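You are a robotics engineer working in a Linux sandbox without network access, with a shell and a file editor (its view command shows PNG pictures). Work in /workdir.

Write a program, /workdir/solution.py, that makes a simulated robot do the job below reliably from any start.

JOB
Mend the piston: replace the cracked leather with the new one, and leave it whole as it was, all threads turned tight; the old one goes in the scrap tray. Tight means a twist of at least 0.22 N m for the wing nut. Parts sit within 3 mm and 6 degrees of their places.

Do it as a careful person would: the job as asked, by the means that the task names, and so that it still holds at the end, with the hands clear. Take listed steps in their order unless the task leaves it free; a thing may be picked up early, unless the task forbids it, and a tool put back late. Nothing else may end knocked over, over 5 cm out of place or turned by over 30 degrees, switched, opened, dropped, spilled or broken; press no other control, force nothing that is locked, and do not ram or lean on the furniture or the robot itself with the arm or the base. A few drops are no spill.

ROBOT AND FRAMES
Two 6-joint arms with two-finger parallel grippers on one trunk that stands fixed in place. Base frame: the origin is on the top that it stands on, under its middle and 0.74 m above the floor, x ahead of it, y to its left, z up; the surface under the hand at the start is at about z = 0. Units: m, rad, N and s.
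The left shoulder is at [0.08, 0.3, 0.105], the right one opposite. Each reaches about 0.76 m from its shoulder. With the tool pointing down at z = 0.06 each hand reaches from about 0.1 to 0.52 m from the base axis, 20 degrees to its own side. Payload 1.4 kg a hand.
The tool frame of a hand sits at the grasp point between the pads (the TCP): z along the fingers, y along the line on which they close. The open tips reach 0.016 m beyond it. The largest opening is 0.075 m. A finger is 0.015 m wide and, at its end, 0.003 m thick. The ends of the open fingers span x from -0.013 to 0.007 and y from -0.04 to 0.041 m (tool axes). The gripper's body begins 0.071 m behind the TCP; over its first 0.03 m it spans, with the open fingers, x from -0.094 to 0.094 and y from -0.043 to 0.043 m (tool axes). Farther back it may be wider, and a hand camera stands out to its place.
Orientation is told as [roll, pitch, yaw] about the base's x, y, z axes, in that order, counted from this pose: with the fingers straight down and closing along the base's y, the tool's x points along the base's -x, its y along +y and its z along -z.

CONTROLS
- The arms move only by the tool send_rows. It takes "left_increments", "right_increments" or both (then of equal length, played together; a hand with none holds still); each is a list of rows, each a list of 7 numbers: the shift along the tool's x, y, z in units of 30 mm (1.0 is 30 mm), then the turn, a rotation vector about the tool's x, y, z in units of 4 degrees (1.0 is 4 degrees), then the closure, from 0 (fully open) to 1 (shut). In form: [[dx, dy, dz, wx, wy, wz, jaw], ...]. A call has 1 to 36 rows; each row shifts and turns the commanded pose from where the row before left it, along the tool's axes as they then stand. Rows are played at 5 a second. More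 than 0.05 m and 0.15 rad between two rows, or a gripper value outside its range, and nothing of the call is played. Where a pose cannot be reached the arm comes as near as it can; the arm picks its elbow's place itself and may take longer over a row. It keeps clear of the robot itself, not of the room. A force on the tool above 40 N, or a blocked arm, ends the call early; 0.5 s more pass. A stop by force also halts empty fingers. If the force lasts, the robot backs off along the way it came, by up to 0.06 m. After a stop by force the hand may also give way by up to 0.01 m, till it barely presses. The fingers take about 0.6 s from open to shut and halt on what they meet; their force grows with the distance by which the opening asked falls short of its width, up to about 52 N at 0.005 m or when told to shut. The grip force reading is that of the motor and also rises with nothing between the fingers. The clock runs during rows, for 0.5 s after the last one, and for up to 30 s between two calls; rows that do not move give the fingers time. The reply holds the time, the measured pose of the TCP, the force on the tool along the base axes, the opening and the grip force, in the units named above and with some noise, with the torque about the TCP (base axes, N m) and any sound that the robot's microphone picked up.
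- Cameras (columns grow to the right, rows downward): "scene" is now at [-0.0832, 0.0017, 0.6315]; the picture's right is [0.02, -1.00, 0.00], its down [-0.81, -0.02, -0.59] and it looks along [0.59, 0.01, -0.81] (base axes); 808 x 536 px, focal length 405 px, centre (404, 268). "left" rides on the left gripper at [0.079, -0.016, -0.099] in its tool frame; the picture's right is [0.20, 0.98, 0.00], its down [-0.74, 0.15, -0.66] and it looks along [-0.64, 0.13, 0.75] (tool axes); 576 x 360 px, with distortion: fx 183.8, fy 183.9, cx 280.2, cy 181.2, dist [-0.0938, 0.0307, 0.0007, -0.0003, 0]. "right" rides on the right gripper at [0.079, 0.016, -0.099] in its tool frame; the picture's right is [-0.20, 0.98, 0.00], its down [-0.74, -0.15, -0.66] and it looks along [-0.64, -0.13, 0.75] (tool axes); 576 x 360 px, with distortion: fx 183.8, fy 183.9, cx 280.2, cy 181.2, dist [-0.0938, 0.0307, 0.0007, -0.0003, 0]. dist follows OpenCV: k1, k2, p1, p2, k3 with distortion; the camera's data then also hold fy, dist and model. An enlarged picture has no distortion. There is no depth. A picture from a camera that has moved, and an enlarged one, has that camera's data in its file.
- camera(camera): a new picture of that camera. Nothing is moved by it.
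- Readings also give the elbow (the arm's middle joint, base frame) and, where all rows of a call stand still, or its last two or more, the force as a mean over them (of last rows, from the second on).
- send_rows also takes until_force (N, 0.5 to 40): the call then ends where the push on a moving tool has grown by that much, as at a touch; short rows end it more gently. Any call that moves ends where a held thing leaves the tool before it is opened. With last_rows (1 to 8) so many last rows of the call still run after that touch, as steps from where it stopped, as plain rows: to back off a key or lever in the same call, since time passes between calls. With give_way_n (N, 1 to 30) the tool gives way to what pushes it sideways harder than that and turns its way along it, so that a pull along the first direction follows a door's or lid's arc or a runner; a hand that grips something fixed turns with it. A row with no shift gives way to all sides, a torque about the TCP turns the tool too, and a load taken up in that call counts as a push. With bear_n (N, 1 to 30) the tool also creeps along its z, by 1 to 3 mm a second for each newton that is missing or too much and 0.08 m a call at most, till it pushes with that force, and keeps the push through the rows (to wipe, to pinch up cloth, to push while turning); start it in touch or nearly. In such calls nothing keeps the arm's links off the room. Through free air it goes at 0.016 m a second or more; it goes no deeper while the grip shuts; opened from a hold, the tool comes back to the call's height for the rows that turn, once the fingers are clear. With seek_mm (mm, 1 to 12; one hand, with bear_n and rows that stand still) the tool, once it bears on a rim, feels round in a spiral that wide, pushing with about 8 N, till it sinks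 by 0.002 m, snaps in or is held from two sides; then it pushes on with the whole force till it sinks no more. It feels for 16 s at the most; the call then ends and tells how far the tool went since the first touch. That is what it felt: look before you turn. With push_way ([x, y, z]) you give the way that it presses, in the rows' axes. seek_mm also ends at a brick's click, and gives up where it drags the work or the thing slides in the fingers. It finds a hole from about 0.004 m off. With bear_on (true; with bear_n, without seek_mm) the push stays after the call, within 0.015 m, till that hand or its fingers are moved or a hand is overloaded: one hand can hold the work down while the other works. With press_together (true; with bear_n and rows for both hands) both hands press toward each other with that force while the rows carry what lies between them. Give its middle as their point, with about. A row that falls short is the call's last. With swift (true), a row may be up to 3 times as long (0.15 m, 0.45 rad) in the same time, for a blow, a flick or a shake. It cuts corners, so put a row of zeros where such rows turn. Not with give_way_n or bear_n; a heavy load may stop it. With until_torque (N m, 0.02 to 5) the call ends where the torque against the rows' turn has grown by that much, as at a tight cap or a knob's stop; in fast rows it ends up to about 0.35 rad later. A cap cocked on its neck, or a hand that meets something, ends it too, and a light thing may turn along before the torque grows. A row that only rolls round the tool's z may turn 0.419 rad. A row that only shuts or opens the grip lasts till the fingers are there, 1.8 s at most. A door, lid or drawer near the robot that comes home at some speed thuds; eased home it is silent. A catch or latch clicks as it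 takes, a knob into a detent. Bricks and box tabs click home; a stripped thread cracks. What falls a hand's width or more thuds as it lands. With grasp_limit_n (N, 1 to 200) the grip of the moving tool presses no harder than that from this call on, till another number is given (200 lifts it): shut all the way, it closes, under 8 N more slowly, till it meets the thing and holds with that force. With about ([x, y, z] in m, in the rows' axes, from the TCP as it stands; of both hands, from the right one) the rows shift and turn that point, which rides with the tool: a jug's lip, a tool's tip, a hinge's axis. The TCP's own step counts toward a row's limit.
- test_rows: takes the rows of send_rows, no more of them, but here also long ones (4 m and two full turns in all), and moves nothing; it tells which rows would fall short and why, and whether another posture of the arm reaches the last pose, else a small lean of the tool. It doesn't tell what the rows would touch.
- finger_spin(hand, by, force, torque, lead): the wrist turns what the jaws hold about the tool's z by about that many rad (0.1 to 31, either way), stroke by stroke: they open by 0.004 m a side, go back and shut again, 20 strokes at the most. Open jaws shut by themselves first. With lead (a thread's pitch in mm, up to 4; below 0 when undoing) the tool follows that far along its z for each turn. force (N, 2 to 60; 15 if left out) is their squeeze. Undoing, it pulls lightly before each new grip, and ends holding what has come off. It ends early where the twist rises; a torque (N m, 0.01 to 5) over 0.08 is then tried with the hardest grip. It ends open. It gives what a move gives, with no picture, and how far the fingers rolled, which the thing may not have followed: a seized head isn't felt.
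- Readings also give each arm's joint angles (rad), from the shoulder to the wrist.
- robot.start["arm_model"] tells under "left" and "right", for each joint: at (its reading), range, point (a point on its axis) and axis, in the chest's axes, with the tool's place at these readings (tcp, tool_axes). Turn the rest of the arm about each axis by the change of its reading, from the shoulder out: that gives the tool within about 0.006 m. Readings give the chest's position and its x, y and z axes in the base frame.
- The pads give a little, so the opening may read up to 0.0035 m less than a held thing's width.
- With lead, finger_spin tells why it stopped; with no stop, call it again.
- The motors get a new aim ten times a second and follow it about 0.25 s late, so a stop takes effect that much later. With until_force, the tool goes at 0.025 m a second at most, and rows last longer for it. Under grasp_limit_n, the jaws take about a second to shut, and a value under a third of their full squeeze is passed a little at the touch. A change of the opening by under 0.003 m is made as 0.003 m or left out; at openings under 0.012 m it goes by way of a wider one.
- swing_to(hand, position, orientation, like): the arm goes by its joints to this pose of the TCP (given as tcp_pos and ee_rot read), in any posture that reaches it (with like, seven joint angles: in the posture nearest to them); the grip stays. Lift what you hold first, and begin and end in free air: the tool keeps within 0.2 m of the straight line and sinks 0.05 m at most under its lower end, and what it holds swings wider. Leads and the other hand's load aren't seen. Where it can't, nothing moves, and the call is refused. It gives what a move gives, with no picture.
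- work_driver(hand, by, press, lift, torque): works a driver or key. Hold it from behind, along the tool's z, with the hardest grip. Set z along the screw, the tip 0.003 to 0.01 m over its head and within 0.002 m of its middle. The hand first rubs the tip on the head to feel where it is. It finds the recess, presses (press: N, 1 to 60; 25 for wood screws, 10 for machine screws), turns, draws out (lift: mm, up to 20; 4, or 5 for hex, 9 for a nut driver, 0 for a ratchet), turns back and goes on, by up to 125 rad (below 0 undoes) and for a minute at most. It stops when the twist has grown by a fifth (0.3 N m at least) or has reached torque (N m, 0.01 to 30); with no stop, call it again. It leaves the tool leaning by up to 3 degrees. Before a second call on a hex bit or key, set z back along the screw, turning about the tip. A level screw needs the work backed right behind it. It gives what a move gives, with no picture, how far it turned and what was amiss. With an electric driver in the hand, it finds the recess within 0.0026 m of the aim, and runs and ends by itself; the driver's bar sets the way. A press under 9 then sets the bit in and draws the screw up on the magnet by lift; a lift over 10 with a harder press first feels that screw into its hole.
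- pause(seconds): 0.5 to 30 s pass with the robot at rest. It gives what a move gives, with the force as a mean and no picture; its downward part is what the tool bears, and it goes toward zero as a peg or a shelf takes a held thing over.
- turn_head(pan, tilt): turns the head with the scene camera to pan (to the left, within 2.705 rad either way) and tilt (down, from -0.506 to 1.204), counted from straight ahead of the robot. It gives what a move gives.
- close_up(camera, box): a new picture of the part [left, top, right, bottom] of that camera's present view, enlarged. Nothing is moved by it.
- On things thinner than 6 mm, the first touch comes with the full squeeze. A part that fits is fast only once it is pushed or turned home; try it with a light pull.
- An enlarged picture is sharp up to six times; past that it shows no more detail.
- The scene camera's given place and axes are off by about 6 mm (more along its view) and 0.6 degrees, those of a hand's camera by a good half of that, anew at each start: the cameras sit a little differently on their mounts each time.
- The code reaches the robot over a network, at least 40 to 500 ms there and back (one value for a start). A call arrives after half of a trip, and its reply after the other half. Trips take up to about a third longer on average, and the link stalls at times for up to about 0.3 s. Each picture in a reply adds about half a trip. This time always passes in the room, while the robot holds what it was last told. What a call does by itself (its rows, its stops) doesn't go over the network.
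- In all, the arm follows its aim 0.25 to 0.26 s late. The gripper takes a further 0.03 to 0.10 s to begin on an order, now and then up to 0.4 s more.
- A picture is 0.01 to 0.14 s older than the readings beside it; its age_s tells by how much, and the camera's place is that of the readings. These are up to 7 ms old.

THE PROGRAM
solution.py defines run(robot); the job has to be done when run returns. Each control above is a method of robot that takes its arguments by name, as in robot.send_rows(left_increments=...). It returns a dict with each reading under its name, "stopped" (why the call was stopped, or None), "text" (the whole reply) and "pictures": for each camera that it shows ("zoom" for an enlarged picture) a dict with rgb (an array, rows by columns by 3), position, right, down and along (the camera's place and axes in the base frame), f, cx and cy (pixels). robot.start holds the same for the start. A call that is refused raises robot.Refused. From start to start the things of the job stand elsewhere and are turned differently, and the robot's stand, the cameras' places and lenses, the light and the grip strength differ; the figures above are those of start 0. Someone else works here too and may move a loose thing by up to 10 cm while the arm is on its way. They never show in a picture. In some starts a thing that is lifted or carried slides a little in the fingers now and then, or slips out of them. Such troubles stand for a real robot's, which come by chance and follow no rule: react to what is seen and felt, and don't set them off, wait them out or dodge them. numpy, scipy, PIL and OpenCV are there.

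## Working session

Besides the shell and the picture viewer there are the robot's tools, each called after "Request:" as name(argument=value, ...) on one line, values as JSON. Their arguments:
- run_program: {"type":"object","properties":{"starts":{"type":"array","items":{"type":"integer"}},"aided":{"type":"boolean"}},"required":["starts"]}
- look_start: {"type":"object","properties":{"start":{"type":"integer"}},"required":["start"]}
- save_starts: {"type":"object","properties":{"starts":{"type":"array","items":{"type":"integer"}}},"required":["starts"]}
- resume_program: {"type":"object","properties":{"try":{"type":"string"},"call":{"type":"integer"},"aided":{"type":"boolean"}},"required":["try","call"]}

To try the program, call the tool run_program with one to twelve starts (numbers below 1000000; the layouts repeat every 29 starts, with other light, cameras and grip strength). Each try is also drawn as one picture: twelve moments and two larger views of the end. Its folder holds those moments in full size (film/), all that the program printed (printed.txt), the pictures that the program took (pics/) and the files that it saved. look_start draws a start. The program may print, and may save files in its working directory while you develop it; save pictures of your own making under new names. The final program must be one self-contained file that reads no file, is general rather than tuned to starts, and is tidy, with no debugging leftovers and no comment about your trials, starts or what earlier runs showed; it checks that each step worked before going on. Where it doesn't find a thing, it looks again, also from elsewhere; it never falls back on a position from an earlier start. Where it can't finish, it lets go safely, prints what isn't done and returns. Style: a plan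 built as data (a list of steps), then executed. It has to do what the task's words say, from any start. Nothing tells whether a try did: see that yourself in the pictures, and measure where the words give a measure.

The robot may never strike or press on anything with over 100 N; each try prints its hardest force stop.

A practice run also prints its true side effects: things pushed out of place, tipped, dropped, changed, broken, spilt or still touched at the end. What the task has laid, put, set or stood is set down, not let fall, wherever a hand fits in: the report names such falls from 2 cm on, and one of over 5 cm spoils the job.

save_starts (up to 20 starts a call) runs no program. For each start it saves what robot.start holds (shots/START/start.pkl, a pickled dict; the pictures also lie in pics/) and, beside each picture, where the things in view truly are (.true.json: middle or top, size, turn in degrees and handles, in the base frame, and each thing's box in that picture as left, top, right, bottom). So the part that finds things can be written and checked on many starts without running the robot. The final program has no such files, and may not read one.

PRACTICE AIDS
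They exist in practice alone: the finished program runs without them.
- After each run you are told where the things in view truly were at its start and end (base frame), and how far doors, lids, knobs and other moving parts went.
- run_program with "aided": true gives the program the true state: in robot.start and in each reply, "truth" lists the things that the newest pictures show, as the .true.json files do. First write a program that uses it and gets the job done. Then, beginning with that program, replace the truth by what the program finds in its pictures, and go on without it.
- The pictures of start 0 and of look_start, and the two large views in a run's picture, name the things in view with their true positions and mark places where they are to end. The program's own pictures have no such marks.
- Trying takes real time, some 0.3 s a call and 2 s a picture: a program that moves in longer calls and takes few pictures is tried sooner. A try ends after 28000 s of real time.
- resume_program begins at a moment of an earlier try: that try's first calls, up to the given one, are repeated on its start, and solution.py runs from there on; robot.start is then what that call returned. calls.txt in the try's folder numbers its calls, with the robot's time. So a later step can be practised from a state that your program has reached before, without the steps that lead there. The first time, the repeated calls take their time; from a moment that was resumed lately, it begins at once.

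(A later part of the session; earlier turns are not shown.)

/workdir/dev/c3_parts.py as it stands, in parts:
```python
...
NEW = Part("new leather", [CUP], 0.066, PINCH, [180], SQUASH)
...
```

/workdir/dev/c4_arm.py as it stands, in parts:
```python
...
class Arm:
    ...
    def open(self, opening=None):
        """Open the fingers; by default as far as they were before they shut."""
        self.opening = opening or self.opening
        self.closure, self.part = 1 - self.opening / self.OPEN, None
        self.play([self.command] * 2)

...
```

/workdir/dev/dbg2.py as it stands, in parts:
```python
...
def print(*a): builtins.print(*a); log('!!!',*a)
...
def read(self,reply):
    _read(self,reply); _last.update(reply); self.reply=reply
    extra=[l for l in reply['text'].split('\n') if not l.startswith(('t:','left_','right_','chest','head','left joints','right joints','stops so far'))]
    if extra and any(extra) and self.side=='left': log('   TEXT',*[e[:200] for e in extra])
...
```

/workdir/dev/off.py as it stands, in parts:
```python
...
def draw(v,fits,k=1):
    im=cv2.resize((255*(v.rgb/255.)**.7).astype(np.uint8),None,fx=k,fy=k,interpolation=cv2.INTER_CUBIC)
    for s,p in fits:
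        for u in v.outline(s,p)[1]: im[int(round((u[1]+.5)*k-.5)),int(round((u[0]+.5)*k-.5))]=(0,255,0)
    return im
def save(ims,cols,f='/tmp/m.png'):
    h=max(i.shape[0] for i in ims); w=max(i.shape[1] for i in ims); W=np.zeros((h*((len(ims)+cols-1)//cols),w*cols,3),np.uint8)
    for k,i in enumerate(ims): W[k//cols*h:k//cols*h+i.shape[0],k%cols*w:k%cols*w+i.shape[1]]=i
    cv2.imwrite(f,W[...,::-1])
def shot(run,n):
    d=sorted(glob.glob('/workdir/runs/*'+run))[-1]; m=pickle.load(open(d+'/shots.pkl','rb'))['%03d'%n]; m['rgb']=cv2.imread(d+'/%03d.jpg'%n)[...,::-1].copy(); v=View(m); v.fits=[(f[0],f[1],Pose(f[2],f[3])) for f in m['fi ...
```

```bash
cd /workdir/dev && head -c 29000 c6_job.py
```

```text
# ---------------------------------------------------------------- the job

class Job(Bench):
    """The steps. Each sets out from what is known at the time, so it can be tried again after a mishap."""
    STROKE = np.array([-70, 110]) * DEG     # the rolls of the hand between which the nut is undone; mirrored to do it up
    TIGHT = 0.38                            # N m on the nut, beyond what the running wrist shows

    def __init__(self, robot):
        super().__init__(robot)
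        self.main = self.helper = None
        self.joined = True      # the cracked leather still clings to the seat
        self.sightings = []     # where the rod appears at various rolls of the hand

    # ---- getting ready

    def survey(self):
        for pose in scan(self.head.whole, LEAFLET.shape, LEAFLET.stances, (0.45, 0), (0.15, 0.42), 0.06)[:1]:
            self.places[LEAFLET] = grounded(self.head.whole, pose, Pose(R=pose.R))
        rod = Pose(self.find(self.piston).p)
        _, plate = locate(self.head.zoom(rod(VISE.points), 0.03), VISE.shape, [rod @ stance for stance in VISE.stances], 0.004, 0, 0.001)
        self.rod = Pose(rod.p, swing(plate.axis, Z) @ plate.R)
        self.main, self.helper = sorted(self.arms, key=lambda arm: apart(arm.base, self.rod.p))
        for arm in self.arms:
            self.retire(arm)
            self.calibrate(arm)
        self.place_of(TRAY)
        self.place_of(NEW)

    def calibrate(self, arm):
        """Find where the hand camera really sits, from its view of the open fingers."""
        share, pose = locate(arm.zoom(arm.pose(FINGERS.points), 0.012), FINGERS.shape, [arm.pose], 0.012, 0.012, tilt=0.001)
        if share > FINGERS.sure:
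            arm.mount_error = arm.mount_error + arm.pose.R.T @ (arm.pose(TIP) - pose(TIP))

    # ---- parts and the table

    def locate_held(self, arm, view, part, guess):
        """Fit a held part to the picture; it may have swung about the line between the fingertips."""
        fit = locate(view, part.shape, [guess], 0.008, 0.008)
        if fit[0] < 0.7:
            swung = [guess.turned(rotation(arm.pose.R[:, 1] * turn * DEG), arm.pose(TIP)) for turn in range(-66, 67, 12)]
            other = locate(view, part.shape, swung, 0.008, 0.008)
            if other[0] > fit[0] + 0.08:
                return other
        return fit

    def see_held(self, arm, view=None):
        """Measure how the part sits in the fingers; a leather that is gripped across is out of shape there."""
        arm.square = False
        if arm.part is OLD or arm.part is NEW and arm.gap > 0.008:
            return
        guess = arm.pose @ arm.held
        view = view or arm.zoom(guess(arm.part.points), 0.012)
        share, pose = self.locate_held(arm, view, arm.part, guess)
        if arm.part is PAIR:
            bare = self.locate_held(arm, view, SEAT, guess.raised(SEAT.seat - PAIR.seat))
            if bare[0] > max(share + 0.2, SURE):
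                (share, pose), arm.part = bare, SEAT
                self.note_parted()
        if share < arm.part.sure:
            raise Trouble(f"the {arm.part.name} is not seen in the hand")
        arm.held = arm.pose.inverse() @ pose.shifted((view.camera.p - pose.p) * arm.part.grip.shrink)
        arm.square = angle(hand_axes(0, arm.part.grip.tilt) @ arm.held.axis, Z) < 15 * DEG

    def note_parted(self):
        self.joined = False
        self.hints[OLD] = self.hints[SEAT] = self.hints[PAIR]

    def seize(self, arm, part, pose, grip):
        arm.shut(grip)
        held = arm.pose.inverse() @ pose
        if part.shape.round:
            held.R = swing(np.sign(held.axis[2]) * Z, held.axis) @ (np.eye(3) if held.axis[2] > 0 else TOOL_DOWN)
        arm.part, arm.held, arm.square = part, held, False
        self.places.pop(part, None)
        self.hints[part] = pose.p

    def pick_up(self, arm, part, grip, least=Bench.SCANT):
        """Take a part off the table; tells whether the arm has a way to."""
        pose, heading = self.place_of(part), None
        spins = [spun(turn) for turn in range(-24, 25, 12)] if part is NUT else [Pose()]
        for hover, reach in ((0.04, 0.03), (0.008, 0.012)):
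            way, _ = self.best_grip(arm, part, pose, grip, heading, least)
            if way is None:
                return False
            grip, heading = way
            if arm.opening != grip.opening or arm.gap < grip.opening - 0.004:
                arm.open(grip.opening)
            goal = gripping(part.handle(pose), grip, heading)
            self.travel(arm, goal.shifted(Z * (pose(part.points)[:, 2].max() + hover - goal(TIP)[2])))
            pose = self.confirm(arm, part, reach, part.stances if reach > 0.02 else spins)
        for _ in range(3):
            arm.move(gripping(part.handle(pose), grip, heading), free=True)
            pose = self.confirm(arm, part, 0.006)
            if norm(gripping(part.handle(pose), grip, heading)(TIP) - arm.pose(TIP)) < 0.002:
                break
        self.seize(arm, part, pose, grip)
        arm.move(arm.pose.shifted(Z * 0.035))
        self.see_held(arm)
        return True

    def set_down(self, arm, goal, opening=None):
        """Lower the held part till it rests on something, let go and see where it is."""
        part, heights = arm.part, []
        for height in np.arange(0.018, -0.035, -0.003):
            arm.move(goal.shifted(Z * height))
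            heights.append(arm.pose.p[2])
            if len(heights) > 2 and heights[-3] - heights[-1] < 0.0025:
                break
        arm.relax()
        pose = self.places[part] = arm.pose @ arm.held
        arm.open(opening)
        arm.move(arm.pose.shifted(Z * (np.ptp(pose(part.points)[:, 2]) + 0.025)), step=0.01)
        with suppress(Trouble):
            self.confirm(arm, part, 0.015)
        self.place_of(part)

    def park(self, arm, taker):
        goal = self.free_spot(arm, taker)
        spot = arm.part.base(goal @ arm.held)
        self.travel(arm, goal.shifted(Z * 0.035))
        with suppress(Trouble):
            self.see_held(arm)
        self.set_down(arm, min(arm.resting(spot), key=lambda pose: norm(pose.R - goal.R)))

    def rescue(self, part, taker):
        """Move a part that lies badly to a free spot, and turn it upright as far as one move can."""
        if upright(self.places[part]):
            grips = [replace(part.grip, tilt=tilt * DEG) for tilt in (20, 0, Arm.LEAN, -20, -Arm.LEAN)]
        else:
            grips = [replace(part.fallen_grip, tilt=tilt * DEG) for tilt in (Arm.LEAN, -Arm.LEAN, 20, -20, 1, -1)]
        near = taker if taker is self.main or part is OLD else taker.other
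        for arm, least in ((near, self.SCANT), (near.other, self.SCANT), (self.main, -0.002)):
            for grip in grips:
                if arm.part is None and self.pick_up(arm, part, grip, least):
                    return self.park(arm, taker)
        raise Wedged(f"the {part.name} is out of reach")

    def fetch(self, arm, part):
        """Get a part squarely into this hand, from wherever it is."""
        for _ in range(8):
            if arm.part is part and (part is OLD or arm.square) or part is PAIR and not self.joined:
                return
            if arm.other.part is part:
                self.park(arm.other, arm)
            elif arm.part:
                self.park(arm, self.main)
            elif self.on_rod(part):
                self.lift_off(part)
            else:
                stands = upright(self.place_of(part))
                if not ((stands or part is OLD) and self.pick_up(arm, part, part.grip if stands else part.fallen_grip)):
                    self.rescue(part, arm)
        raise Trouble(f"the {part.name} cannot be got into the hand")

    # ---- parts and the rod

    def see_rod(self, reach=0.006, tilt=2 * DEG, view=None):
        view = view or self.main.zoom(self.rod(self.piston.points), reach)
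        share, rod = locate(view, self.piston.shape, [self.rod], reach, reach, tilt)
        if share < self.piston.sure:
            raise Trouble("the piston is not where it was expected")
        self.rod = rod

    def see_both(self, tilt=0.3 * DEG, reach=0.006):
        """Measure the held part and the rod in one picture; gives the part's foot in the rod's frame."""
        arm = self.main
        view = arm.zoom(np.vstack([self.rod(self.piston.points), (arm.pose @ arm.held)(arm.part.points)]), 0.006)
        self.see_held(arm, view)
        if not arm.square:
            raise Trouble(f"the {arm.part.name} has tipped in the fingers")
        view.covers = [(arm.part.shape, arm.pose @ arm.held)]
        self.see_rod(reach, tilt, view)
        return self.foot()

    def foot(self):
        return self.rod.inverse()(self.main.pose(self.main.held.p))

    def see_on_rod(self, part, heights, stances=(Pose(),)):
        """Measure the rod, and a part on it at one of the heights, in one picture; gives the part's pose."""
        def guesses():
            return [self.rod.raised(height) @ stance for height in heights for stance in stances]

        below = piston_with(*[other for other in self.stack if other is not part])
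        view = self.main.zoom(np.vstack([self.rod(below.points)] + [guess(part.points) for guess in guesses()]), 0.01)
        self.see_rod(0.012, 1 * DEG, view)
        share, pose = locate(view, part.shape, guesses(), 0.004, 0.003 * part.shape.round, 3 * DEG)
        if share < SURE:
            self.stack, self.hints[part] = [other for other in self.stack if other is not part], self.rod.p
            raise Trouble(f"the {part.name} is not seen on the rod")
        view.covers = [(part.shape, pose)]
        share, rod = refine([view], below.shape, self.rod, 0.5 * DEG)
        if share > below.sure:
            self.rod = rod
        return pose

    def height_of(self, pose):
        return float(self.rod.inverse()(pose.p)[2])

    def over_rod(self, heading=None):
        """Bring the empty hand over the rod and measure it."""
        arm = self.main
        heading = arm.bearing(self.rod.p) if heading is None else heading
        top = ROD_TOP + (0.045 if NUT in self.stack else 0.025)
        self.travel(arm, arm.within_reach(gripping(self.rod.raised(top), COLLAR.grip, heading)))
        self.see_rod(0.03 if not self.sightings else 0.012, 5 * DEG)

    def on_rod(self, part):
        """Whether the part is on the rod; one that was lost near it is looked for there."""
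        if part not in self.stack and part not in self.places and apart(self.hints[part], self.rod.p) < 0.06 and not self.main.part:
            with suppress(Trouble):
                self.over_rod()
                self.see_on_rod(part, THREAD if part is NUT else [part.seat], part.stances)
                self.stack.append(part)
        return part in self.stack

    def heading_at_rod(self, part, poses):
        """A heading for sliding the part along the rod."""
        arm = self.main
        heading, _ = self.choose(arm, headings(arm.bearing(self.rod.p), 75), lambda heading: [
            poses(self.rod.raised(height), heading) for height in (part.seat, ROD_TOP + 0.005)], part.grip.opening, self.obstacles(self.piston))
        if heading is None:
            raise Trouble("the rod is out of reach")
        return heading

    def lift_off(self, part):
        """Take the uppermost part off the rod."""
        arm, grip = self.main, part.grip
        if part is NUT:
            return self.unscrew()
        heading = self.heading_at_rod(part, lambda pose, heading: gripping(pose, grip, heading))
        arm.open(grip.opening)
        self.over_rod(heading)
        clear = gripping(self.rod.raised(ROD_TOP + 0.005), grip, heading)
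        for lift in (0.006, 0, 0):
            arm.move(gripping(self.rod.raised(part.seat + lift), grip, heading), step=0.01, free=True)
            self.see_rod()
            if norm(gripping(self.rod.raised(part.seat), grip, heading)(TIP) - arm.pose(TIP)) < 0.0015:
                break
        self.seize(arm, part, self.rod.raised(part.seat), grip)
        self.stack.remove(part)
        arm.move(clear, arm.within_reach(clear.shifted(self.rod.axis * 0.02)))
        self.see_held(arm)

    def align(self, heading):
        """Bring the held part over the rod, and measure both."""
        arm = self.main
        self.hints[arm.part] = self.rod.p
        self.travel(arm, arm.within_reach(arm.placing(self.rod.raised(ROD_TOP + 0.03), heading)))
        self.see_both(3 * DEG, 0.012)

    def touch_down(self, heading, beyond, depth, radius):
        """Aim the held part's hole at the rod's tip, or that far beyond it, and lower it by the depth.

        If it stays on the tip, it feels round in a spiral. Gives whether it sank."""
        arm, offset = self.main, rotation(Z * heading) @ X * beyond

        def over(height):
            return arm.placing(self.rod.raised(ROD_TOP + height).shifted(offset), heading)

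        for _ in range(5):
            arm.move(over(0.01), over(0.004), step=0.003, free=True)    # from above, so that the joints lag as they will
            if norm((self.see_both() - offset @ self.rod.R)[:2]) < 0.0009:
                break
        goal = over(-depth)
        arm.move(goal, step=0.002)
        if self.foot()[2] > ROD_TOP - 0.004:
            spiral = [rotation(self.rod.axis * k * 36 * DEG) @ self.rod.R[:, 0] * radius * min(1, k / 14) for k in range(1, 21)]
            arm.move(*[goal.shifted(across) for across in spiral], goal)
        return self.foot()[2] < ROD_TOP - 0.004

    def enter(self, heading):
        """Get the rod's tip into the held part's hole; gives the height of the part's foot."""
        arm = self.main
        for beyond in np.array([0, 1.5, -1.5, 3, -3]) * MM:
            if self.touch_down(heading, beyond, 0.007, 0.002) and self.see_both()[2] < ROD_TOP:
                arm.move(arm.placing(self.rod.raised(ROD_TOP - 0.016), heading), step=0.002)
                foot = self.see_both(0.5 * DEG)
                if foot[2] < ROD_TOP - 0.011 and norm(foot[:2]) < 0.005:
                    return foot[2]
            arm.move(arm.pose.shifted(self.rod.axis * (ROD_TOP + 0.01 - self.foot()[2])))
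        raise Trouble(f"the {arm.part.name} did not go onto the rod")

    def fit(self, part):
        """Put a part on the rod and slide it down to its place."""
        arm = self.main
        if self.on_rod(part):
            return
        self.fetch(arm, part)
        heading = self.heading_at_rod(part, arm.placing)
        self.align(heading)
        height = self.enter(heading)
        for stage in np.linspace(height, part.seat - 0.003, int((height - part.seat) / 0.03) + 2)[1:]:
            arm.move(arm.placing(self.rod.raised(stage), heading))
            height = self.see_both(1 * DEG)[2]
            if height > max(stage, part.seat) + 0.006:
                raise Trouble(f"the {part.name} is stuck on the rod")
        arm.relax()
        arm.open()
        self.back_off(arm)
        self.stack.append(part)
        self.over_rod(heading)
        if abs(self.height_of(self.see_on_rod(part, [part.seat])) - part.seat) > 0.004:
            raise Trouble(f"the {part.name} does not sit at its place")

    # ---- the wing nut

    def wrench(self, roll, foot):
        """The pose of the upright hand around the nut, at a roll from the arm's own direction."""
        rolls = np.array([seen for seen, _ in self.sightings])
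        tips = np.array([rod([0, 0, ROD_TOP]) for _, rod in self.sightings])
        terms = np.c_[rolls * 0 + 1, np.cos(rolls), np.sin(rolls)]
        tip = [1, np.cos(roll), np.sin(roll)] @ np.linalg.solve(terms.T @ terms + np.diag([0, 0.01, 0.01]), terms.T @ tips)
        axis = self.sightings[0][1].axis
        return self.main.within_reach(Pose(tip + axis * (foot + 0.012 - ROD_TOP), hand_axes(self.main.bearing(tips[0]) + roll, 0, axis)))

    def roll(self, start, end, foot, lead=0.0):
        rolls = np.linspace(start, end, int(abs(end - start) / 0.135) + 2)[1:]
        self.main.move(*[self.wrench(roll, foot + lead * (roll - start) / (2 * np.pi)) for roll in rolls], step=0.01, free=not lead)

    def surround_nut(self, foot, stroke):
        """Lower the open hand around the nut, and learn where the rod appears as it rolls to the stroke's start.

        Gives the height of the nut's foot."""
        arm = self.main
        arm.open(arm.OPEN)
        self.over_rod()
        self.sightings, roll = [(0.0, self.rod)], 0.0
        arm.move(self.wrench(roll, foot), free=True)
        for goal in (0.0, *stroke[::-1]):
            self.roll(roll, goal, foot)
            foot = self.height_of(self.see_on_rod(NUT, THREAD, NUT.stances))
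            self.sightings, roll = (self.sightings if goal else []) + [(goal, self.rod)], goal
        return foot

    def grasp_nut(self, here, start, foot):
        """Roll the open hand to the start of a stroke and grip the nut along its wings; gives roll and foot."""
        arm = self.main
        self.roll(here, start, foot)
        nut = self.see_on_rod(NUT, [foot], NUT.stances)
        self.sightings.append((start, self.rod))
        middle = np.sign(start) * (self.STROKE[1] - np.pi / 2)
        roll = middle + wrap(np.arctan2(nut.R[1, 0], nut.R[0, 0]) - arm.bearing(self.rod.p) - middle, np.pi)
        foot = self.height_of(nut)
        self.roll(start, roll, foot)
        arm.shut(NUT.grip)
        return roll, foot

    def comes_free(self):
        """Pull lightly on the gripped nut; gives its pose if it comes."""
        arm = self.main
        with suppress(Stopped):
            arm.move(arm.within_reach(arm.pose.shifted(self.rod.axis * 0.012)), step=0.003)
        along = Pose(R=self.rod.R.T @ arm.pose.R @ TOOL_DOWN)
        along.R = swing(along.axis, Z) @ along.R
        nut = self.see_on_rod(NUT, ROD_TOP + np.array([-1, 5, 11]) * MM, [along @ spun(turn) for turn in range(-24, 25, 12)])
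        return nut if self.height_of(nut) > ROD_TOP + 0.0015 else None

    def unscrew(self):
        arm, (start, end) = self.main, self.STROKE
        foot = self.surround_nut(NUT.seat, self.STROKE)
        for stroke in range(24):
            roll, foot = self.grasp_nut(end if stroke else start, start, foot)
            self.roll(roll, end, foot, PITCH)
            nut = self.comes_free() if foot > ROD_TOP - 0.0035 else None
            if nut:
                self.stack.remove(NUT)
                arm.part, arm.held, self.hints[NUT] = NUT, arm.pose.inverse() @ nut, nut.p
                return self.back_off(arm)
            arm.open()
        raise Trouble("the wing nut does not come off")

    def start_nut(self):
        """Set the nut on the rod's tip and turn it till the thread holds it."""
        arm = self.main
        if self.on_rod(NUT):
            return
        self.fetch(arm, NUT)
        turns = arm.bearing(self.rod.p) + np.linspace(45, -45, 13) * DEG
        self.align(turns[0])
        self.touch_down(turns[0], 0, 0.004, 0.0035)
        for third in np.split(turns[1:], 3):
            self.see_both()
            arm.move(*[arm.placing(self.rod.raised(ROD_TOP - 0.003), heading) for heading in third])
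        if self.comes_free():
            raise Trouble("the wing nut did not take the thread")
        arm.open(arm.OPEN)
        self.stack.append(NUT)
        self.back_off(arm)

    def tighten(self):
        """Run the nut down stroke by stroke, feeling the twist, till it is tight."""
        arm, (start, end) = self.main, -self.STROKE
        self.start_nut()
        here, foot = start, self.surround_nut(ROD_TOP - 0.001, -self.STROKE)
        running, snug = [0.07], 0
        for stroke in range(22):
            if stroke == 4 and foot > ROD_TOP - 0.0022:
                self.unscrew()
                raise Trouble("the wing nut does not run down the thread")
            here, foot = self.grasp_nut(here, start, foot)
            twist = 0.0
            while here > end + 1e-6 and twist < self.TIGHT:
                step = (2 if snug else 6 if foot < NUT.seat + 0.0025 else 60) * DEG
                goal = max(here - step, end)
                self.roll(here, goal, foot, PITCH)
                here, foot = goal, foot + PITCH * (goal - here) / (2 * np.pi)
                twist = arm.torque @ self.rod.axis - np.median(running)
                snug = 8 if twist > 0.11 else max(snug - 1, 0)
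                if step > 10 * DEG:
                    running.append(arm.torque @ self.rod.axis)
            arm.open()
            if twist >= self.TIGHT:
                self.back_off(arm)
                self.over_rod()
                if abs(self.height_of(self.see_on_rod(NUT, [foot], NUT.stances)) - NUT.seat) > 0.004:
                    raise Trouble("the wing nut is tight before it is down")
                return
        raise Trouble("the wing nut does not get tight")

    # ---- the cracked leather

    def meeting(self, take):
        """Where the seat is held out, lying level, for the other hand at this heading; and the holder's heading."""
        holder, helper = self.main, self.helper

        def holding(heading):
            return [holder.placing(frame, heading)]

        def taking(heading):
            return [gripping(OLD.flipped(frame).raised(back), PULL, heading) for back in (0, 0.07)]

        best = self.SCANT, None
        for place in sorted((spot + Z * z for spot in grid((0.28, 0), (0.08, 0.12), 0.04) for z in (0.14, 0.18, 0.22, 0.26)),
                            key=lambda place: place[2] + apart(place, np.array([0.28, 0, 0]))):
            frame = Pose(place, swing(Z, Y * holder.outward))
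            hold, room = self.choose(holder, np.array([0, 45, 90]) * DEG * holder.outward, holding, holder.gap, floor=0.01)
            if room > best[0]:
                room = min(room, self.choose(helper, [take], taking, helper.OPEN, floor=0.01)[1])
                if room > best[0]:
                    best = room, (frame, hold, take)
            if best[0] == self.AMPLE:
                break
        return best[1]

    def draw_off(self, facing):
        """Tug at the gripped leather till it gives way and squashes, then draw it off in a lighter grip."""
        helper = self.helper
        for back in np.arange(0.002, 0.025, 0.002):
            if helper.gap < PULL.width:
                break
            with suppress(Stopped):
                helper.move(facing(back))
        with suppress(Trouble):
            helper.shut(SQUASH)
        for _ in range(2):
            with suppress(Stopped):
                helper.move(facing(0.035), step=0.002)

    def strip(self):
        """Lift the seat off with the cracked leather, and pull that off it with the other hand.

        Where there is room, that hand has one finger under the leather."""
        holder, helper = self.main, self.helper
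        try:
            self.fetch(holder, PAIR)
        except Missing:
            self.note_parted()
        if not self.joined:
            return
        meeting = self.meeting(0.0) or self.meeting(45 * DEG * helper.outward)
        if not meeting:
            raise Trouble("no room for both hands to meet")
        frame, hold, take = meeting
        self.travel(holder, holder.placing(frame, hold))
        self.see_held(holder)
        pose = holder.pose @ holder.held

        def facing(back):
            return gripping(OLD.flipped(pose).raised(back), PULL, take)

        helper.open(PULL.opening)
        self.go(helper, facing(0.07))
        try:
            pose = self.see(helper, PAIR, pose, 0.035)
            for force in (PULL.force, 45, 45):
                for back in (0.025, 0):
                    helper.move(facing(back), free=True)
                    with suppress(Trouble):
                        pose = self.see(helper, PAIR, pose, 0.009)
                helper.move(facing(0), free=True)
                self.seize(helper, OLD, pose, replace(PULL, force=force))
                self.draw_off(facing)
                self.see_held(holder)
                if not self.joined:
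                    self.hints[OLD] = pose.p
                    return
                helper.open()
            raise Trouble("the cracked leather does not come off the seat")
        finally:
            helper.move(facing(0.07), step=0.01)

    def scrap(self):
        """Lay the cracked leather in the tray."""
        def in_tray():
            return (abs(self.place_of(TRAY).inverse()(self.place_of(OLD).p)[:2]) < TRAY_INSIDE - 0.01).all()

        arm = min(self.arms, key=lambda each: apart(each.base, self.place_of(TRAY).p))
        try:
            self.fetch(arm, OLD)
        except Wedged:
            if in_tray():
                return
            raise
        opening = min(arm.opening, 0.064)
        for hover, reach in ((0.09, 0.035), (0.045, 0.012)):
            tray = self.places[TRAY]
            across = np.arctan2(tray.R[1, 1], tray.R[0, 1])
            heading, _ = self.choose(arm, sorted(headings(arm.bearing(tray.p), 90), key=lambda way: abs(np.sin(way - across))),
                                     lambda heading: [arm.placing(Pose(tray.p + Z * lift), heading) for lift in (TRAY_FLOOR, hover)], opening,
                                     self.obstacles(TRAY))
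            if heading is None:
                raise Trouble("the scrap tray is out of reach")
            self.travel(arm, arm.placing(Pose(tray.p + Z * hover), heading))
            tray = self.confirm(arm, TRAY, reach, [spun(turn) for turn in (-8, 0, 8)])
        self.set_down(arm, arm.placing(Pose(tray.p + Z * TRAY_FLOOR), heading), opening)
        with suppress(Trouble):
            self.confirm(arm, TRAY, 0.02)
        if not in_tray():
            raise Trouble("the cracked leather is not in the tray")

    # ---- the rest

    def set_aside(self, part):
        if self.on_rod(part):
            self.lift_off(part)
        if self.main.part:
            self.park(self.main, self.main)
        self.place_of(part)

    def back_off(self, arm):
        """Rise straight out of whatever the hand is in."""
        tip = arm.pose(TIP)
        at_rod = self.rod is not None and apart(tip, self.rod([0, 0, tip[2]])) < 0.045
        rise = (ROD_TOP + 0.028 + (arm.part.grip.tips if arm.part else 0) if at_rod else 0.05) - tip[2]
        if rise > 0.003:
            arm.move(arm.within_reach(arm.pose.shifted((self.rod.axis if at_rod else Z) * rise)), step=0.008)

    def recover(self):
        """After a mishap, note what has left the hands and bring them into free air."""
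        for arm in self.arms:
            if arm.part:
                with suppress(Stopped):
                    arm.play([arm.command] * 3)
            if not arm.part and arm.gap < arm.opening - 0.004:
                arm.open()
            self.back_off(arm)

    def withdraw(self):
        """Set down what the hands still hold, and take them aside."""
        for arm in self.arms:
            if arm.part:
                self.park(arm, arm)
            self.retire(arm)


PLAN = [
    ("find the things", Job.survey),
    ("unscrew the wing nut and set it aside", Job.set_aside, NUT),
    ("set the collar aside", Job.set_aside, COLLAR),
    ("set the valve weight aside", Job.set_aside, WEIGHT),
    ("set the valve disc aside", Job.set_aside, DISC),
    ("pull the cracked leather off the valve seat", Job.strip),
    ("set the valve seat aside", Job.set_aside, SEAT),
    ("put the cracked leather in the scrap tray", Job.scrap),
    ("fit the new leather", Job.fit, NEW),
    ("fit the valve seat", Job.fit, SEAT),
    ("fit the valve disc", Job.fit, DISC),
    ("fit the valve weight", Job.fit, WEIGHT),
    ("fit the collar", Job.fit, COLLAR),
    ("start the wing nut on its thread", Job.start_nut),
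    ("turn the wing nut tight", Job.tighten),
    ("take the hands clear", Job.withdraw),
]
ATTEMPTS = 6


def run(robot):
    job = Job(robot)
    for index, (words, action, *arguments) in enumerate(PLAN):
        for _ in range(ATTEMPTS):
            try:
                action(job, *arguments)
                break
            except (Trouble, robot.Refused) as trouble:
                print(f"While trying to {words}: {trouble}.")
                with suppress(Trouble, robot.Refused):
                    job.recover()
        else:
            with suppress(Trouble, robot.Refused):
                job.withdraw()
            print("Not done: " + "; ".join(step[0] for step in PLAN[index:]) + ".")
            return
    print("The piston is mended.")
```

```bash
cd /workdir/dev && ls ../runs | tail -14 && ls ../runs/045_start127 && cat tq.py && cat lg.sh ctx.sh b.sh && cat dbg2.py
```

```text
043_start90
044_start101
045_start126
045_start127
045_start129
045_start131
045_start132
045_start135
045_start136
045_start138
045_start140
045_start141
045_start143
045_start144
000.jpg
001.jpg
002.jpg
003.jpg
004.jpg
005.jpg
006.jpg
007.jpg
008.jpg
009.jpg
010.jpg
011.jpg
012.jpg
013.jpg
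014.jpg
015.jpg
016.jpg
017.jpg
018.jpg
019.jpg
020.jpg
021.jpg
022.jpg
023.jpg
024.jpg
025.jpg
026.jpg
027.jpg
028.jpg
029.jpg
030.jpg
031.jpg
032.jpg
033.jpg
034.jpg
035.jpg
036.jpg
037.jpg
038.jpg
039.jpg
040.jpg
041.jpg
042.jpg
043.jpg
044.jpg
045.jpg
046.jpg
047.jpg
048.jpg
049.jpg
050.jpg
051.jpg
052.jpg
053.jpg
054.jpg
055.jpg
056.jpg
057.jpg
058.jpg
059.jpg
060.jpg
061.jpg
062.jpg
063.jpg
064.jpg
065.jpg
066.jpg
067.jpg
068.jpg
069.jpg
070.jpg
071.jpg
072.jpg
073.jpg
074.jpg
075.jpg
076.jpg
077.jpg
078.jpg
079.jpg
080.jpg
081.jpg
082.jpg
083.jpg
084.jpg
085.jpg
086.jpg
087.jpg
088.jpg
089.jpg
090.jpg
091.jpg
092.jpg
093.jpg
094.jpg
095.jpg
096.jpg
097.jpg
098.jpg
099.jpg
100.jpg
101.jpg
102.jpg
103.jpg
104.jpg
105.jpg
106.jpg
107.jpg
108.jpg
109.jpg
110.jpg
111.jpg
112.jpg
113.jpg
114.jpg
115.jpg
116.jpg
117.jpg
118.jpg
119.jpg
120.jpg
121.jpg
122.jpg
123.jpg
124.jpg
125.jpg
126.jpg
127.jpg
128.jpg
129.jpg
130.jpg
131.jpg
132.jpg
133.jpg
134.jpg
135.jpg
136.jpg
137.jpg
138.jpg
139.jpg
140.jpg
141.jpg
142.jpg
143.jpg
144.jpg
145.jpg
146.jpg
147.jpg
148.jpg
149.jpg
150.jpg
151.jpg
152.jpg
153.jpg
154.jpg
155.jpg
156.jpg
157.jpg
158.jpg
159.jpg
160.jpg
161.jpg
162.jpg
163.jpg
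164.jpg
165.jpg
166.jpg
167.jpg
168.jpg
calls.txt
film
film.png
log.txt
pics
printed.txt
shots.pkl
solution.py
import sys,re
for s in sys.argv[1:]:
    L=open(f'/workdir/runs/{s}/log.txt').read().split('\n')
    i=[k for k,l in enumerate(L) if '> tighten' in l]
    if not i: continue
    cur=None; print(s)
    out=[]
    for l in L[i[0]:]:
        if '< grasp_nut' in l:
            m=re.search(r'\((.*),(.*)\)',l); cur=['roll %.0f foot %.1f:'%(float(m[1])*57.3,float(m[2])*1e3)]; out.append(cur)
        elif '> grasp_nut' in l or '> go' in l: cur=None
        elif '!!!' in l: out.append([l.strip()]); cur=None
        elif cur is not None and ' mv ' in l:
            m=re.search(r'Tz (\S+) gap (\S+)',l); cur.append('%d'%round(float(m[1])*100))
            cur[0]=cur[0].split(' g')[0]+' g%s'%m[2]
    for c in out[:int(__import__('os').environ.get('N',40))]: print(' '.join(c))
#!/bin/bash
# lg.sh run from to [exclude]
sed -n "/$2/,/$3/p" /workdir/runs/*$1/log.txt | cut -c1-200 | sed 's/^ *//;s/ B \[.*//;s/ sl .*//;s/ Tz [^ ]*//;s/  */ /g;s/\[ /[/g;s/While trying to //;s/ t=.*//' | grep -v "${4:-ZZZ}"
#!/bin/bash
# ctx.sh run pattern before after [nth]
sed 's/^ *//;s/ B \[.*//;s/ sl .*//;s/ Tz [^ ]*//;s/  */ /g;s/\[ /[/g;s/While trying to //;s/ t=.*//' /workdir/runs/$1/log.txt | grep -v '^> go\|^> free_spot' | cut -c1-140 > /tmp/ctx.txt
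n=$(grep -n "$2" /tmp/ctx.txt | sed -n "${5:-1}p" | cut -d: -f1)
sed -n "$((n-$3)),$((n+$4))p" /tmp/ctx.txt; echo =====
#!/bin/bash
cd /workdir/dev; cat c[1-9]_*.py "$@" > ../solution.py; python3 -m py_compile ../solution.py


# ======== development only
import builtins, pickle, time, traceback, functools
np.set_printoptions(precision=1,suppress=True,linewidth=200)
_log=open('log.txt','w'); SHOTS={}; _n=[0]; _t0=time.time(); _d=[0]; _last={}; _views=[]
def log(*a): builtins.print(' '*_d[0],*a,file=_log,flush=True)
def print(*a): builtins.print(*a); log('!!!',*a)
def fmt(v):
    if isinstance(v,Arm): return v.side
    if isinstance(v,Thing): return v.name
    if isinstance(v,Pose): return 'P%s'%(v.p*1e3).round().astype(int)
    if isinstance(v,np.ndarray): return str((v*1e3).round(1))
    if isinstance(v,float): return '%.4g'%v
    if isinstance(v,tuple): return '('+','.join(fmt(x) for x in v)+')'
    if isinstance(v,(int,bool,type(None))): return str(v)
    return '.'
def trace(cls,names,ret=False):
    for name in names.split():
        def make(f,name):
            @functools.wraps(f)
            def g(self,*a,**k):
                log('>',name,*[fmt(x) for x in a],'t=%.0f/%.0f'%(_last.get('t',0),time.time()-_t0)); _d[0]+=1
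                try: r=f(self,*a,**k)
                finally: _d[0]-=1
                if ret: log('<',name,fmt(r))
                return r
            return g
        setattr(cls,name,make(getattr(cls,name),name))
trace(Job,'survey draw_off pick_up set_down park rescue enter lift_off align touch_down fit surround_nut unscrew start_nut tighten strip scrap set_aside recover withdraw go')
trace(Job,'find grasp_nut comes_free free_spot meeting',True)
PLAN=[(w,getattr(Job,f.__name__),*a) for w,f,*a in PLAN]
_read=Arm.read
def read(self,reply):
    _read(self,reply); _last.update(reply); self.reply=reply
    extra=[l for l in reply['text'].split('\n') if not l.startswith(('t:','left_','right_','chest','head','left joints','right joints','stops so far'))]
    if extra and any(extra) and self.side=='left': log('   TEXT',*[e[:200] for e in extra])
Arm.read=read
_follow=Arm.follow
def follow(self,path,free=False):
    _follow(self,path,free); g=self.forward(path[-1])[0]
    log('  mv',self.side[0],len(path),fmt(g),'err',(self.pose(TIP)-g(TIP))*1e3,'%.1f'%(norm(rotvec(g.R.T@self.pose.R))/DEG),'F',np.array(self.reply[self.side+'_contact_force']),'Tz %.2f'%self.torque[2],'gap %.1f'%(self.gap*1e3),'sl %.2f'%min(self.slack(j) for j in path[::3]),*(['B',(self.bias*1e3).round().astype(int),(self.friction*1e3).round().astype(int)] if free else []))
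Arm.follow=follow
_shut=Arm.shut
def shut(self,grip):
    try: _shut(self,grip)
    finally: log('  shut gap %.1f'%(self.gap*1e3),self.reply[self.side+'_gripper_force'])
Arm.shut=shut
_zoom=Camera.zoom
def zoom(self,points,margin):
    v=_zoom(self,points,margin); v.name='%03d'%_n[0]; _n[0]+=1; v.fits=[]
    cv2.imwrite(v.name+'.jpg',v.rgb[...,::-1],[1,93])
    SHOTS[v.name]=dict(position=v.camera.p,right=v.camera.R[:,0],down=v.camera.R[:,1],along=v.camera.R[:,2],f=v.f,cx=v.centre[0]+.5,cy=v.centre[1]+.5,dist=list(v.dist),fits=[])
    return v
Camera.zoom=zoom
def shape_name(s):
    for t in (OLD,NEW,SEAT,PAIR,DISC,WEIGHT,COLLAR,NUT,TRAY,FINGERS,VISE):
        if s is t.shape or s is getattr(t,'gripped',0): return t.name.split()[-1] if t not in (OLD,NEW,PAIR) else {OLD:'old',NEW:'new',PAIR:'pair'}[t]
    return 'rod%d'%len(s.profiles)
_locate=locate
def locate(view,shape,guesses,reach,depth,tilt=10*DEG):
    q,p=_locate(view,shape,guesses,reach,depth,tilt); g=guesses[0]; h=.152 if shape_name(shape)[:3]=='rod' else 0
    d=g.raised(h).inverse()@p.raised(h)
    log('  see',view.name,shape_name(shape),'%.2f'%q,'at',p([0,0,h])*1e3,'d',d.p*1e3,'ax',d.axis[:2]/DEG)
    SHOTS[view.name]['fits'].append((shape_name(shape),q,p.p,p.R,view.outline(shape,p)[1].astype(np.float16))); return q,p
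_sb=Job.see_both
def see_both(self,*a):
    r=_sb(self,*a); log('  FOOT',r*1e3); return r
Job.see_both=see_both
_run=run
def run(robot):
    try: _run(robot)
    except Exception: log(traceback.format_exc()); raise
    finally: pickle.dump(SHOTS,open('shots.pkl','wb')); log('END t=%.0f/%.0f'%(_last.get('t',0),time.time()-_t0),'pictures',_n[0])
```

```bash
cd /workdir/dev && for s in 126 127 129 131 132 135 136 138 141 143 144; do echo -n "$s: "; N=60 python3 tq.py 045_start$s | tail -1 | cut -c1-200; done; ls ../runs/045_start127/film; python3 -c "
from PIL import Image
print(Image.open('/workdir/runs/045_start127/film.png').size)"
```

```text
126: !!! The piston is mended.
127: !!! The piston is mended.
129: !!! The piston is mended.
131: !!! The piston is mended.
132: !!! The piston is mended.
135: !!! The piston is mended.
136: !!! The piston is mended.
138: !!! The piston is mended.
141: !!! The piston is mended.
143: !!! The piston is mended.
144: !!! The piston is mended.
00_0s.png
01_55s.png
02_95s.png
03_144s.png
04_208s.png
05_298s.png
06_463s.png
07_644s.png
08_841s.png
09_984s.png
10_1149s.png
11_1293s.png
(1280, 1000)
```

View /workdir/runs/045_start127/film.png

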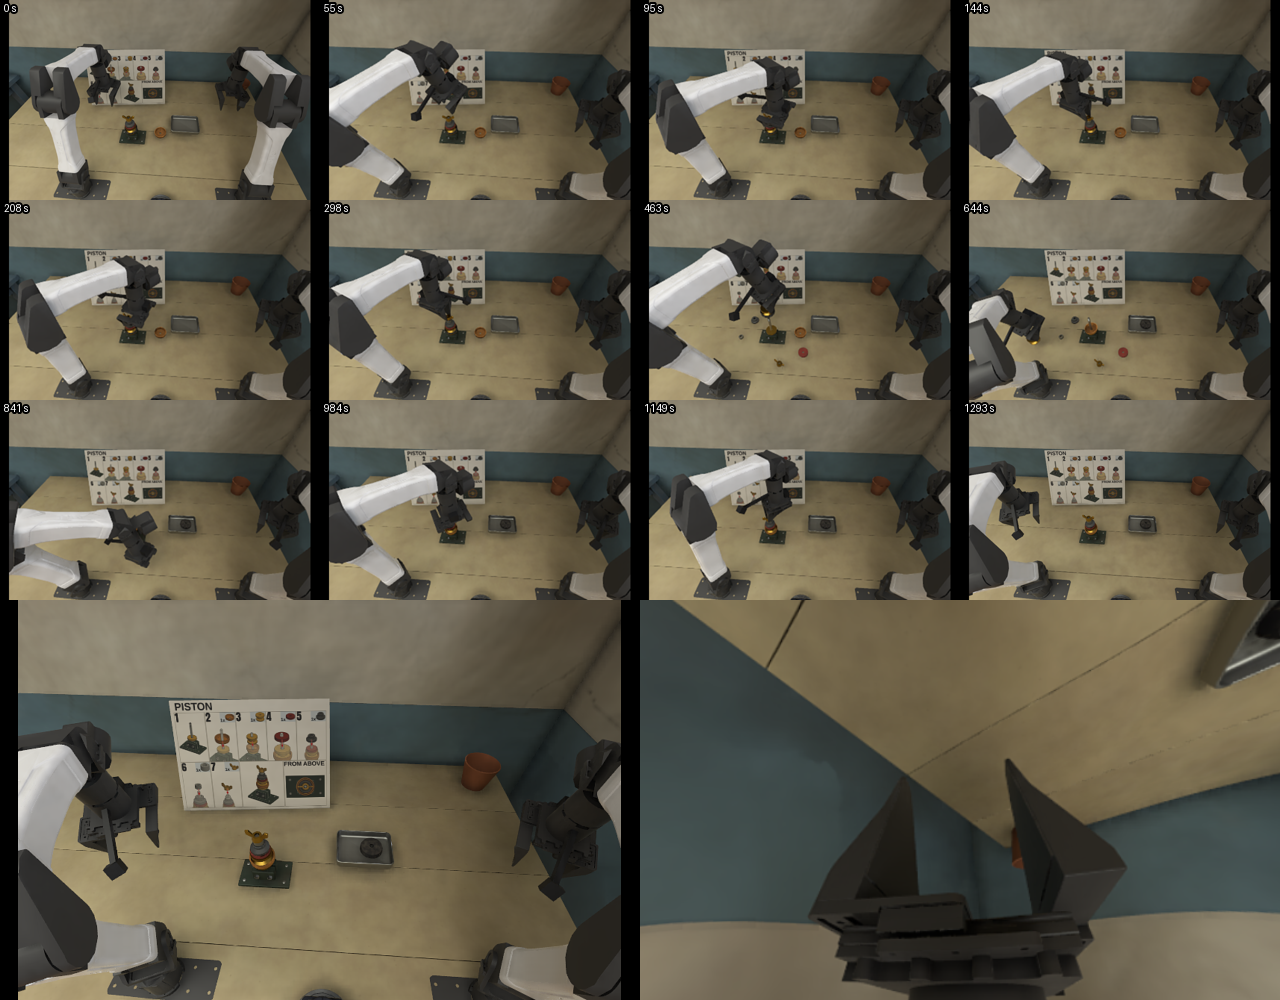

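```bash
cd /workdir/dev && for s in 126 127 129 131 132 135 136 138 141 143 144; do echo -n "$s: "; N=60 python3 tq.py 045_start$s | tail -2 | head -1 | cut -c1-220; done; cat ov.py off.py; for s in 131 132 140; do ./ctx.sh 045_start$s 'new leather is not seen' 7 0; done
```

```text
126: roll 71 foot 142.4: g75.0 4 8 8 3 2 5 3 4 4 6 5 6 3 7 8 5 9 8 7 12 19 18 24 25 19 19 22 23 24 25 25 25 25 21 25 31 29 31 40 36 45 -2
127: roll 72 foot 142.3: g75.1 7 13 6 8 8 8 4 10 4 3 3 2 5 8 8 11 9 12 20 20 20 25 20 9 15 17 21 24 28 21 26 29 26 25 26 22 28 30 32 34 38 46 -5
129: roll 71 foot 142.3: g75.1 9 5 7 5 8 6 5 3 9 6 4 6 8 7 9 6 7 7 8 10 16 16 7 14 23 20 22 22 21 17 20 26 34 30 40 29 47 -4
131: roll -59 foot 140.9: g75.0 15 22 17 28 19 31 26 22 31 41 53 0
132: roll 72 foot 141.9: g75.0 5 5 6 4 7 5 6 7 10 6 6 10 7 5 8 8 9 5 12 18 20 17 13 12 18 16 21 27 31 29 30 25 26 24 32 31 30 30 42 33 38 49 -2
135: roll 70 foot 141.7: g74.5 3 5 6 6 4 6 10 2 10 7 3 9 6 5 8 12 5 10 14 15 22 19 21 18 14 16 17 12 18 25 20 25 20 21 22 23 29 28 28 32 30 28 18 40 44 -2
136: roll 71 foot 142.2: g74.5 7 7 7 6 8 6 8 9 6 3 8 11 8 8 8 7 7 8 8 11 20 17 22 21 20 21 19 23 18 24 17 21 25 27 22 29 27 22 38 42 39 43 36 54 2
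138: roll 72 foot 142.2: g74.9 7 6 5 5 7 7 5 7 7 6 9 8 5 7 8 9 8 9 10 14 19 24 23 17 10 18 17 15 24 26 22 26 28 28 16 26 35 32 41 41 33 49 -3
141: roll 71 foot 142.2: g74.9 6 6 9 5 3 7 6 4 6 8 3 4 6 6 8 9 8 6 15 17 8 8 20 21 17 14 10 11 15 21 21 6 20 25 25 19 16 21 23 12 26 30 39 43 47 -3
143: roll 72 foot 142.6: g74.8 6 8 5 4 6 6 5 2 4 6 5 5 7 6 6 6 3 8 8 14 10 18 16 7 9 13 14 7 14 20 10 22 28 26 28 23 24 13 19 35 36 38 42 50 -1
144: roll 72 foot 142.6: g75.1 8 9 7 7 6 7 8 8 10 11 7 6 3 6 6 6 8 6 9 10 18 11 16 13 21 27 29 28 25 19 16 23 30 27 30 31 27 24 22 17 26 38 38 40 50 -2
import sys,glob,pickle,cv2,numpy as np
# ov.py run cols width ids...
r=sys.argv[1]; d=sorted(glob.glob('/workdir/runs/*'+r if '_' in r else '/workdir/runs/%03d_*'%int(r)))[-1]; cols=int(sys.argv[2]); w=int(sys.argv[3]); S=pickle.load(open(d+'/shots.pkl','rb')); ims=[]
ids=[]
for a in sys.argv[4:]: ids+=list(range(int(a.split('-')[0]),int(a.split('-')[-1])+1))
for i in ids:
    n='%03d'%i; im=(255*(cv2.imread(d+'/'+n+'.jpg')/255.)**.7).astype(np.uint8); k=w/im.shape[1]; im=cv2.resize(im,None,fx=k,fy=k,interpolation=cv2.INTER_AREA)[:int(w*.667)]
    for j,(name,q,p,R,px) in enumerate(S[n]['fits']):
        for u in px[::2].astype(float):
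            x,y=int((u[0]+.5)*k),int((u[1]+.5)*k)
            if y<im.shape[0] and x<im.shape[1]: im[y,x]=[(0,255,0),(255,255,0),(255,0,255)][j%3]
    cv2.putText(im,n+' '+' '.join('%s %.2f'%f[:2] for f in S[n]['fits']),(2,12),0,.4,(0,255,255),1); ims.append(im)
h=max(i.shape[0] for i in ims); W=np.zeros((h*((len(ims)+cols-1)//cols),w*cols,3),np.uint8)
for k,i in enumerate(ims): W[k//cols*h:k//cols*h+i.shape[0],k%cols*w:k%cols*w+i.shape[1]]=i[:,:w]
cv2.imwrite('/tmp/m.png',W)
import pickle,glob,os,sys,json
_d=os.getcwd(); os.chdir('/tmp')
exec(''.join(open(f).read() for f in sorted(glob.glob('/workdir/dev/c[1-9]_*.py'))))
os.chdir(_d); np.set_printoptions(precision=2,suppress=True,linewidth=200)
class Fake:
    def __init__(s,n): s.start=pickle.load(open(f'/workdir/shots/{n}/start.pkl','rb')); s.truth={t['name']:t for t in json.load(open(f'/workdir/shots/{n}/pics/000_scene.true.json'))['things']}
def load(run,name):
    d=glob.glob('/workdir/runs/%03d_*'%run)[0] if isinstance(run,int) else '/workdir/runs/'+run
    S=pickle.load(open(d+'/shots.pkl','rb')); name=[k for k in S if k.startswith(name)][0]; m=S[name]
    m['rgb']=cv2.imread(d+'/'+name+'.png')[...,::-1].copy(); v=View(m); v.poses=[Pose(*p) for p in m['poses']]; v.extra=m['extra']; return v
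def draw(v,fits,k=1):
    im=cv2.resize((255*(v.rgb/255.)**.7).astype(np.uint8),None,fx=k,fy=k,interpolation=cv2.INTER_CUBIC)
    for s,p in fits:
        for u in v.outline(s,p)[1]: im[int(round((u[1]+.5)*k-.5)),int(round((u[0]+.5)*k-.5))]=(0,255,0)
    return im
def save(ims,cols,f='/tmp/m.png'):
    h=max(i.shape[0] for i in ims); w=max(i.shape[1] for i in ims); W=np.zeros((h*((len(ims)+cols-1)//cols),w*cols,3),np.uint8)
    for k,i in enumerate(ims): W[k//cols*h:k//cols*h+i.shape[0],k%cols*w:k%cols*w+i.shape[1]]=i
    cv2.imwrite(f,W[...,::-1])
def shot(run,n):
    d=sorted(glob.glob('/workdir/runs/*'+run))[-1]; m=pickle.load(open(d+'/shots.pkl','rb'))['%03d'%n]; m['rgb']=cv2.imread(d+'/%03d.jpg'%n)[...,::-1].copy(); v=View(m); v.fits=[(f[0],f[1],Pose(f[2],f[3])) for f in m['fits']]; return v
see 073 new 0.64 at [228.1 21.4 5.3] d [-0.8 0.3 0.1] ax [0.1 -0. ]
mv l 4 P[223 -4 25] err [-0.4 -1. -0.3] 0.5 F [-1.5 -0.8 1.7] gap 23.9
see 074 new 0.61 at [227.4 21.9 5.3] d [-0.7 0.4 0.1] ax [0.1 0. ]
shut gap 4.0 51.1
mv l 7 P[224 -3 60] err [0.6 -0.5 -0.1] 0.1 F [-0.8 0.2 -1. ] gap 4.0
see 075 new 0.42 at [223.5 19.4 43.3] d [-4.6 -1.9 3. ] ax [-1.4 -0.7]
see 075 new 0.38 at [229.6 28.3 44.6] d [-0.5 6.7 6. ] ax [57.1 0.9]
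!!! fit the new leather: the new leather is not seen in the hand.
=====
see 075 new 0.69 at [172.4 101.3 -0. ] d [-0.2 -2.1 0.4] ax [-0.2 -0.1]
mv l 4 P[149 115 19] err [-0.5 -0.5 0.3] 0.4 F [1.1 1.3 0.6] gap 23.9
see 076 new 0.66 at [172.5 100.3 -0.2] d [0.2 -1. -0.1] ax [-0. 0.1]
shut gap 3.9 50.9
mv l 7 P[149 113 54] err [-0. 0. -1.] 0.3 F [0.6 0.1 -1.2] gap 3.9
see 077 new 0.44 at [170.9 101.8 34.6] d [-0.9 -2. 0.8] ax [-0.4 -2.1]
see 077 new 0.26 at [172.1 94.4 32.1] d [-5.5 1.5 -1.5] ax [50.5 -1.4]
!!! fit the new leather: the new leather is not seen in the hand.
=====
see 087 new 0.67 at [389.9 80.9 -2. ] d [0. 0.1 0.1] ax [-0. 0.]
mv l 1 P[415 91 16] err [1.1 -1.3 0.8] 0.4 F [-0.6 -0.7 1.3] gap 24.4
see 088 new 0.67 at [389.8 80.8 -2.3] d [-0.1 -0.1 -0.2] ax [-0. 0.]
shut gap 3.9 33.9
mv l 7 P[416 90 52] err [3. -0. -2.] 0.3 F [-0.4 -0.2 -0.8] gap 3.9
see 089 new 0.30 at [397.3 83.3 33.6] d [-1.9 4.9 3. ] ax [1.7 1.7]
see 089 new 0.33 at [395.8 81.7 28.5] d [-8.7 3.2 5.6] ax [54.3 0.4]
!!! fit the new leather: the new leather is not seen in the hand.
=====
```

```bash
cd /workdir/dev && cat > /tmp/v.py <<'E'
exec(open('/workdir/dev/off.py').read())
ims=[]
for r,n in (('045_start131',75),('045_start131',76),('045_start132',77),('045_start140',89),('045_start140',88),('045_start127',0)):
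    if n==0: continue
    v=shot(r,n); im=draw(v,[(NEW.shape,v.fits[0][2])]); ims.append(cv2.resize(im,(576,360)))
save(ims,3)
E
python3 /tmp/v.py; for s in 126 127 129 131 132 135 136 138 140 141 143 144; do echo -n "$s: "; sed -n '/> fit new leather/,/> fit valve seat/p' ../runs/045_start$s/log.txt | grep 'see.* new' | awk '{printf "%s ",$4}'; echo; done
```

```text
126: 0.93 0.72 0.61 0.64 0.28 0.80 0.76 0.78 0.77 0.73 0.76 0.73 0.74 0.77 0.72 
127: 0.92 0.49 0.62 0.63 0.55 0.31 0.69 0.68 0.67 0.66 0.63 0.63 0.66 0.65 0.69 0.53 0.66 0.66 0.63 0.58 0.67 0.67 0.70 
129: 0.84 0.66 0.60 0.60 0.60 0.60 0.32 0.64 0.64 0.65 0.66 0.64 0.63 0.63 0.63 0.69 0.53 0.65 0.65 0.68 0.67 0.65 0.65 0.72 
131: 0.84 0.64 0.61 0.42 0.38 0.45 0.56 0.78 0.86 0.62 0.60 0.51 0.35 0.60 0.57 0.61 0.62 0.60 0.61 0.66 0.66 0.63 0.41 0.63 0.64 0.65 0.45 0.64 0.61 0.74 
132: 0.84 0.69 0.66 0.44 0.26 0.55 0.33 0.80 0.84 0.69 0.58 0.61 0.55 0.56 0.62 0.65 0.60 0.58 0.59 0.59 0.59 0.59 0.60 0.57 0.55 0.55 0.56 0.38 0.64 0.64 0.59 0.54 0.61 0.40 0.72 
135: 0.88 0.67 0.59 0.60 0.59 0.58 0.26 0.56 0.56 0.54 0.54 0.58 0.52 0.57 0.54 0.57 0.57 0.64 0.48 0.55 0.41 0.59 0.58 0.62 0.62 0.69 
136: 0.86 0.66 0.57 0.58 0.58 0.60 0.33 0.64 0.64 0.65 0.42 0.63 0.62 0.58 0.42 0.65 0.42 0.66 0.48 0.62 0.62 0.60 0.39 0.73 
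138: 0.86 0.69 0.64 0.58 0.34 0.67 0.64 0.65 0.44 0.65 0.44 0.63 0.45 0.64 0.42 0.65 0.41 0.64 0.52 0.67 0.44 0.64 0.44 0.65 0.42 0.64 0.48 0.63 0.43 0.65 0.49 0.62 0.45 0.61 0.44 0.64 0.64 0.69 0.52 0.72 
140: 0.85 0.73 0.66 0.67 0.67 0.30 0.33 0.45 0.30 0.81 0.85 0.73 0.64 0.64 0.65 0.64 0.43 0.73 0.73 0.73 0.70 0.68 0.72 0.69 0.40 0.67 0.40 0.63 0.38 0.69 
141: 0.86 0.70 0.60 0.60 0.33 0.65 0.66 0.71 0.67 0.66 0.59 0.44 0.68 0.52 0.67 0.56 0.66 0.66 0.73 
143: 0.83 0.69 0.61 0.57 0.33 0.69 0.68 0.68 0.68 0.69 0.69 0.68 0.68 0.68 0.66 0.66 0.41 0.62 0.60 0.61 0.61 0.65 0.37 0.67 0.38 0.72 
144: 0.89 0.71 0.67 0.64 0.37 0.79 0.75 0.71 0.71 0.72 0.70 0.74 0.73 
```

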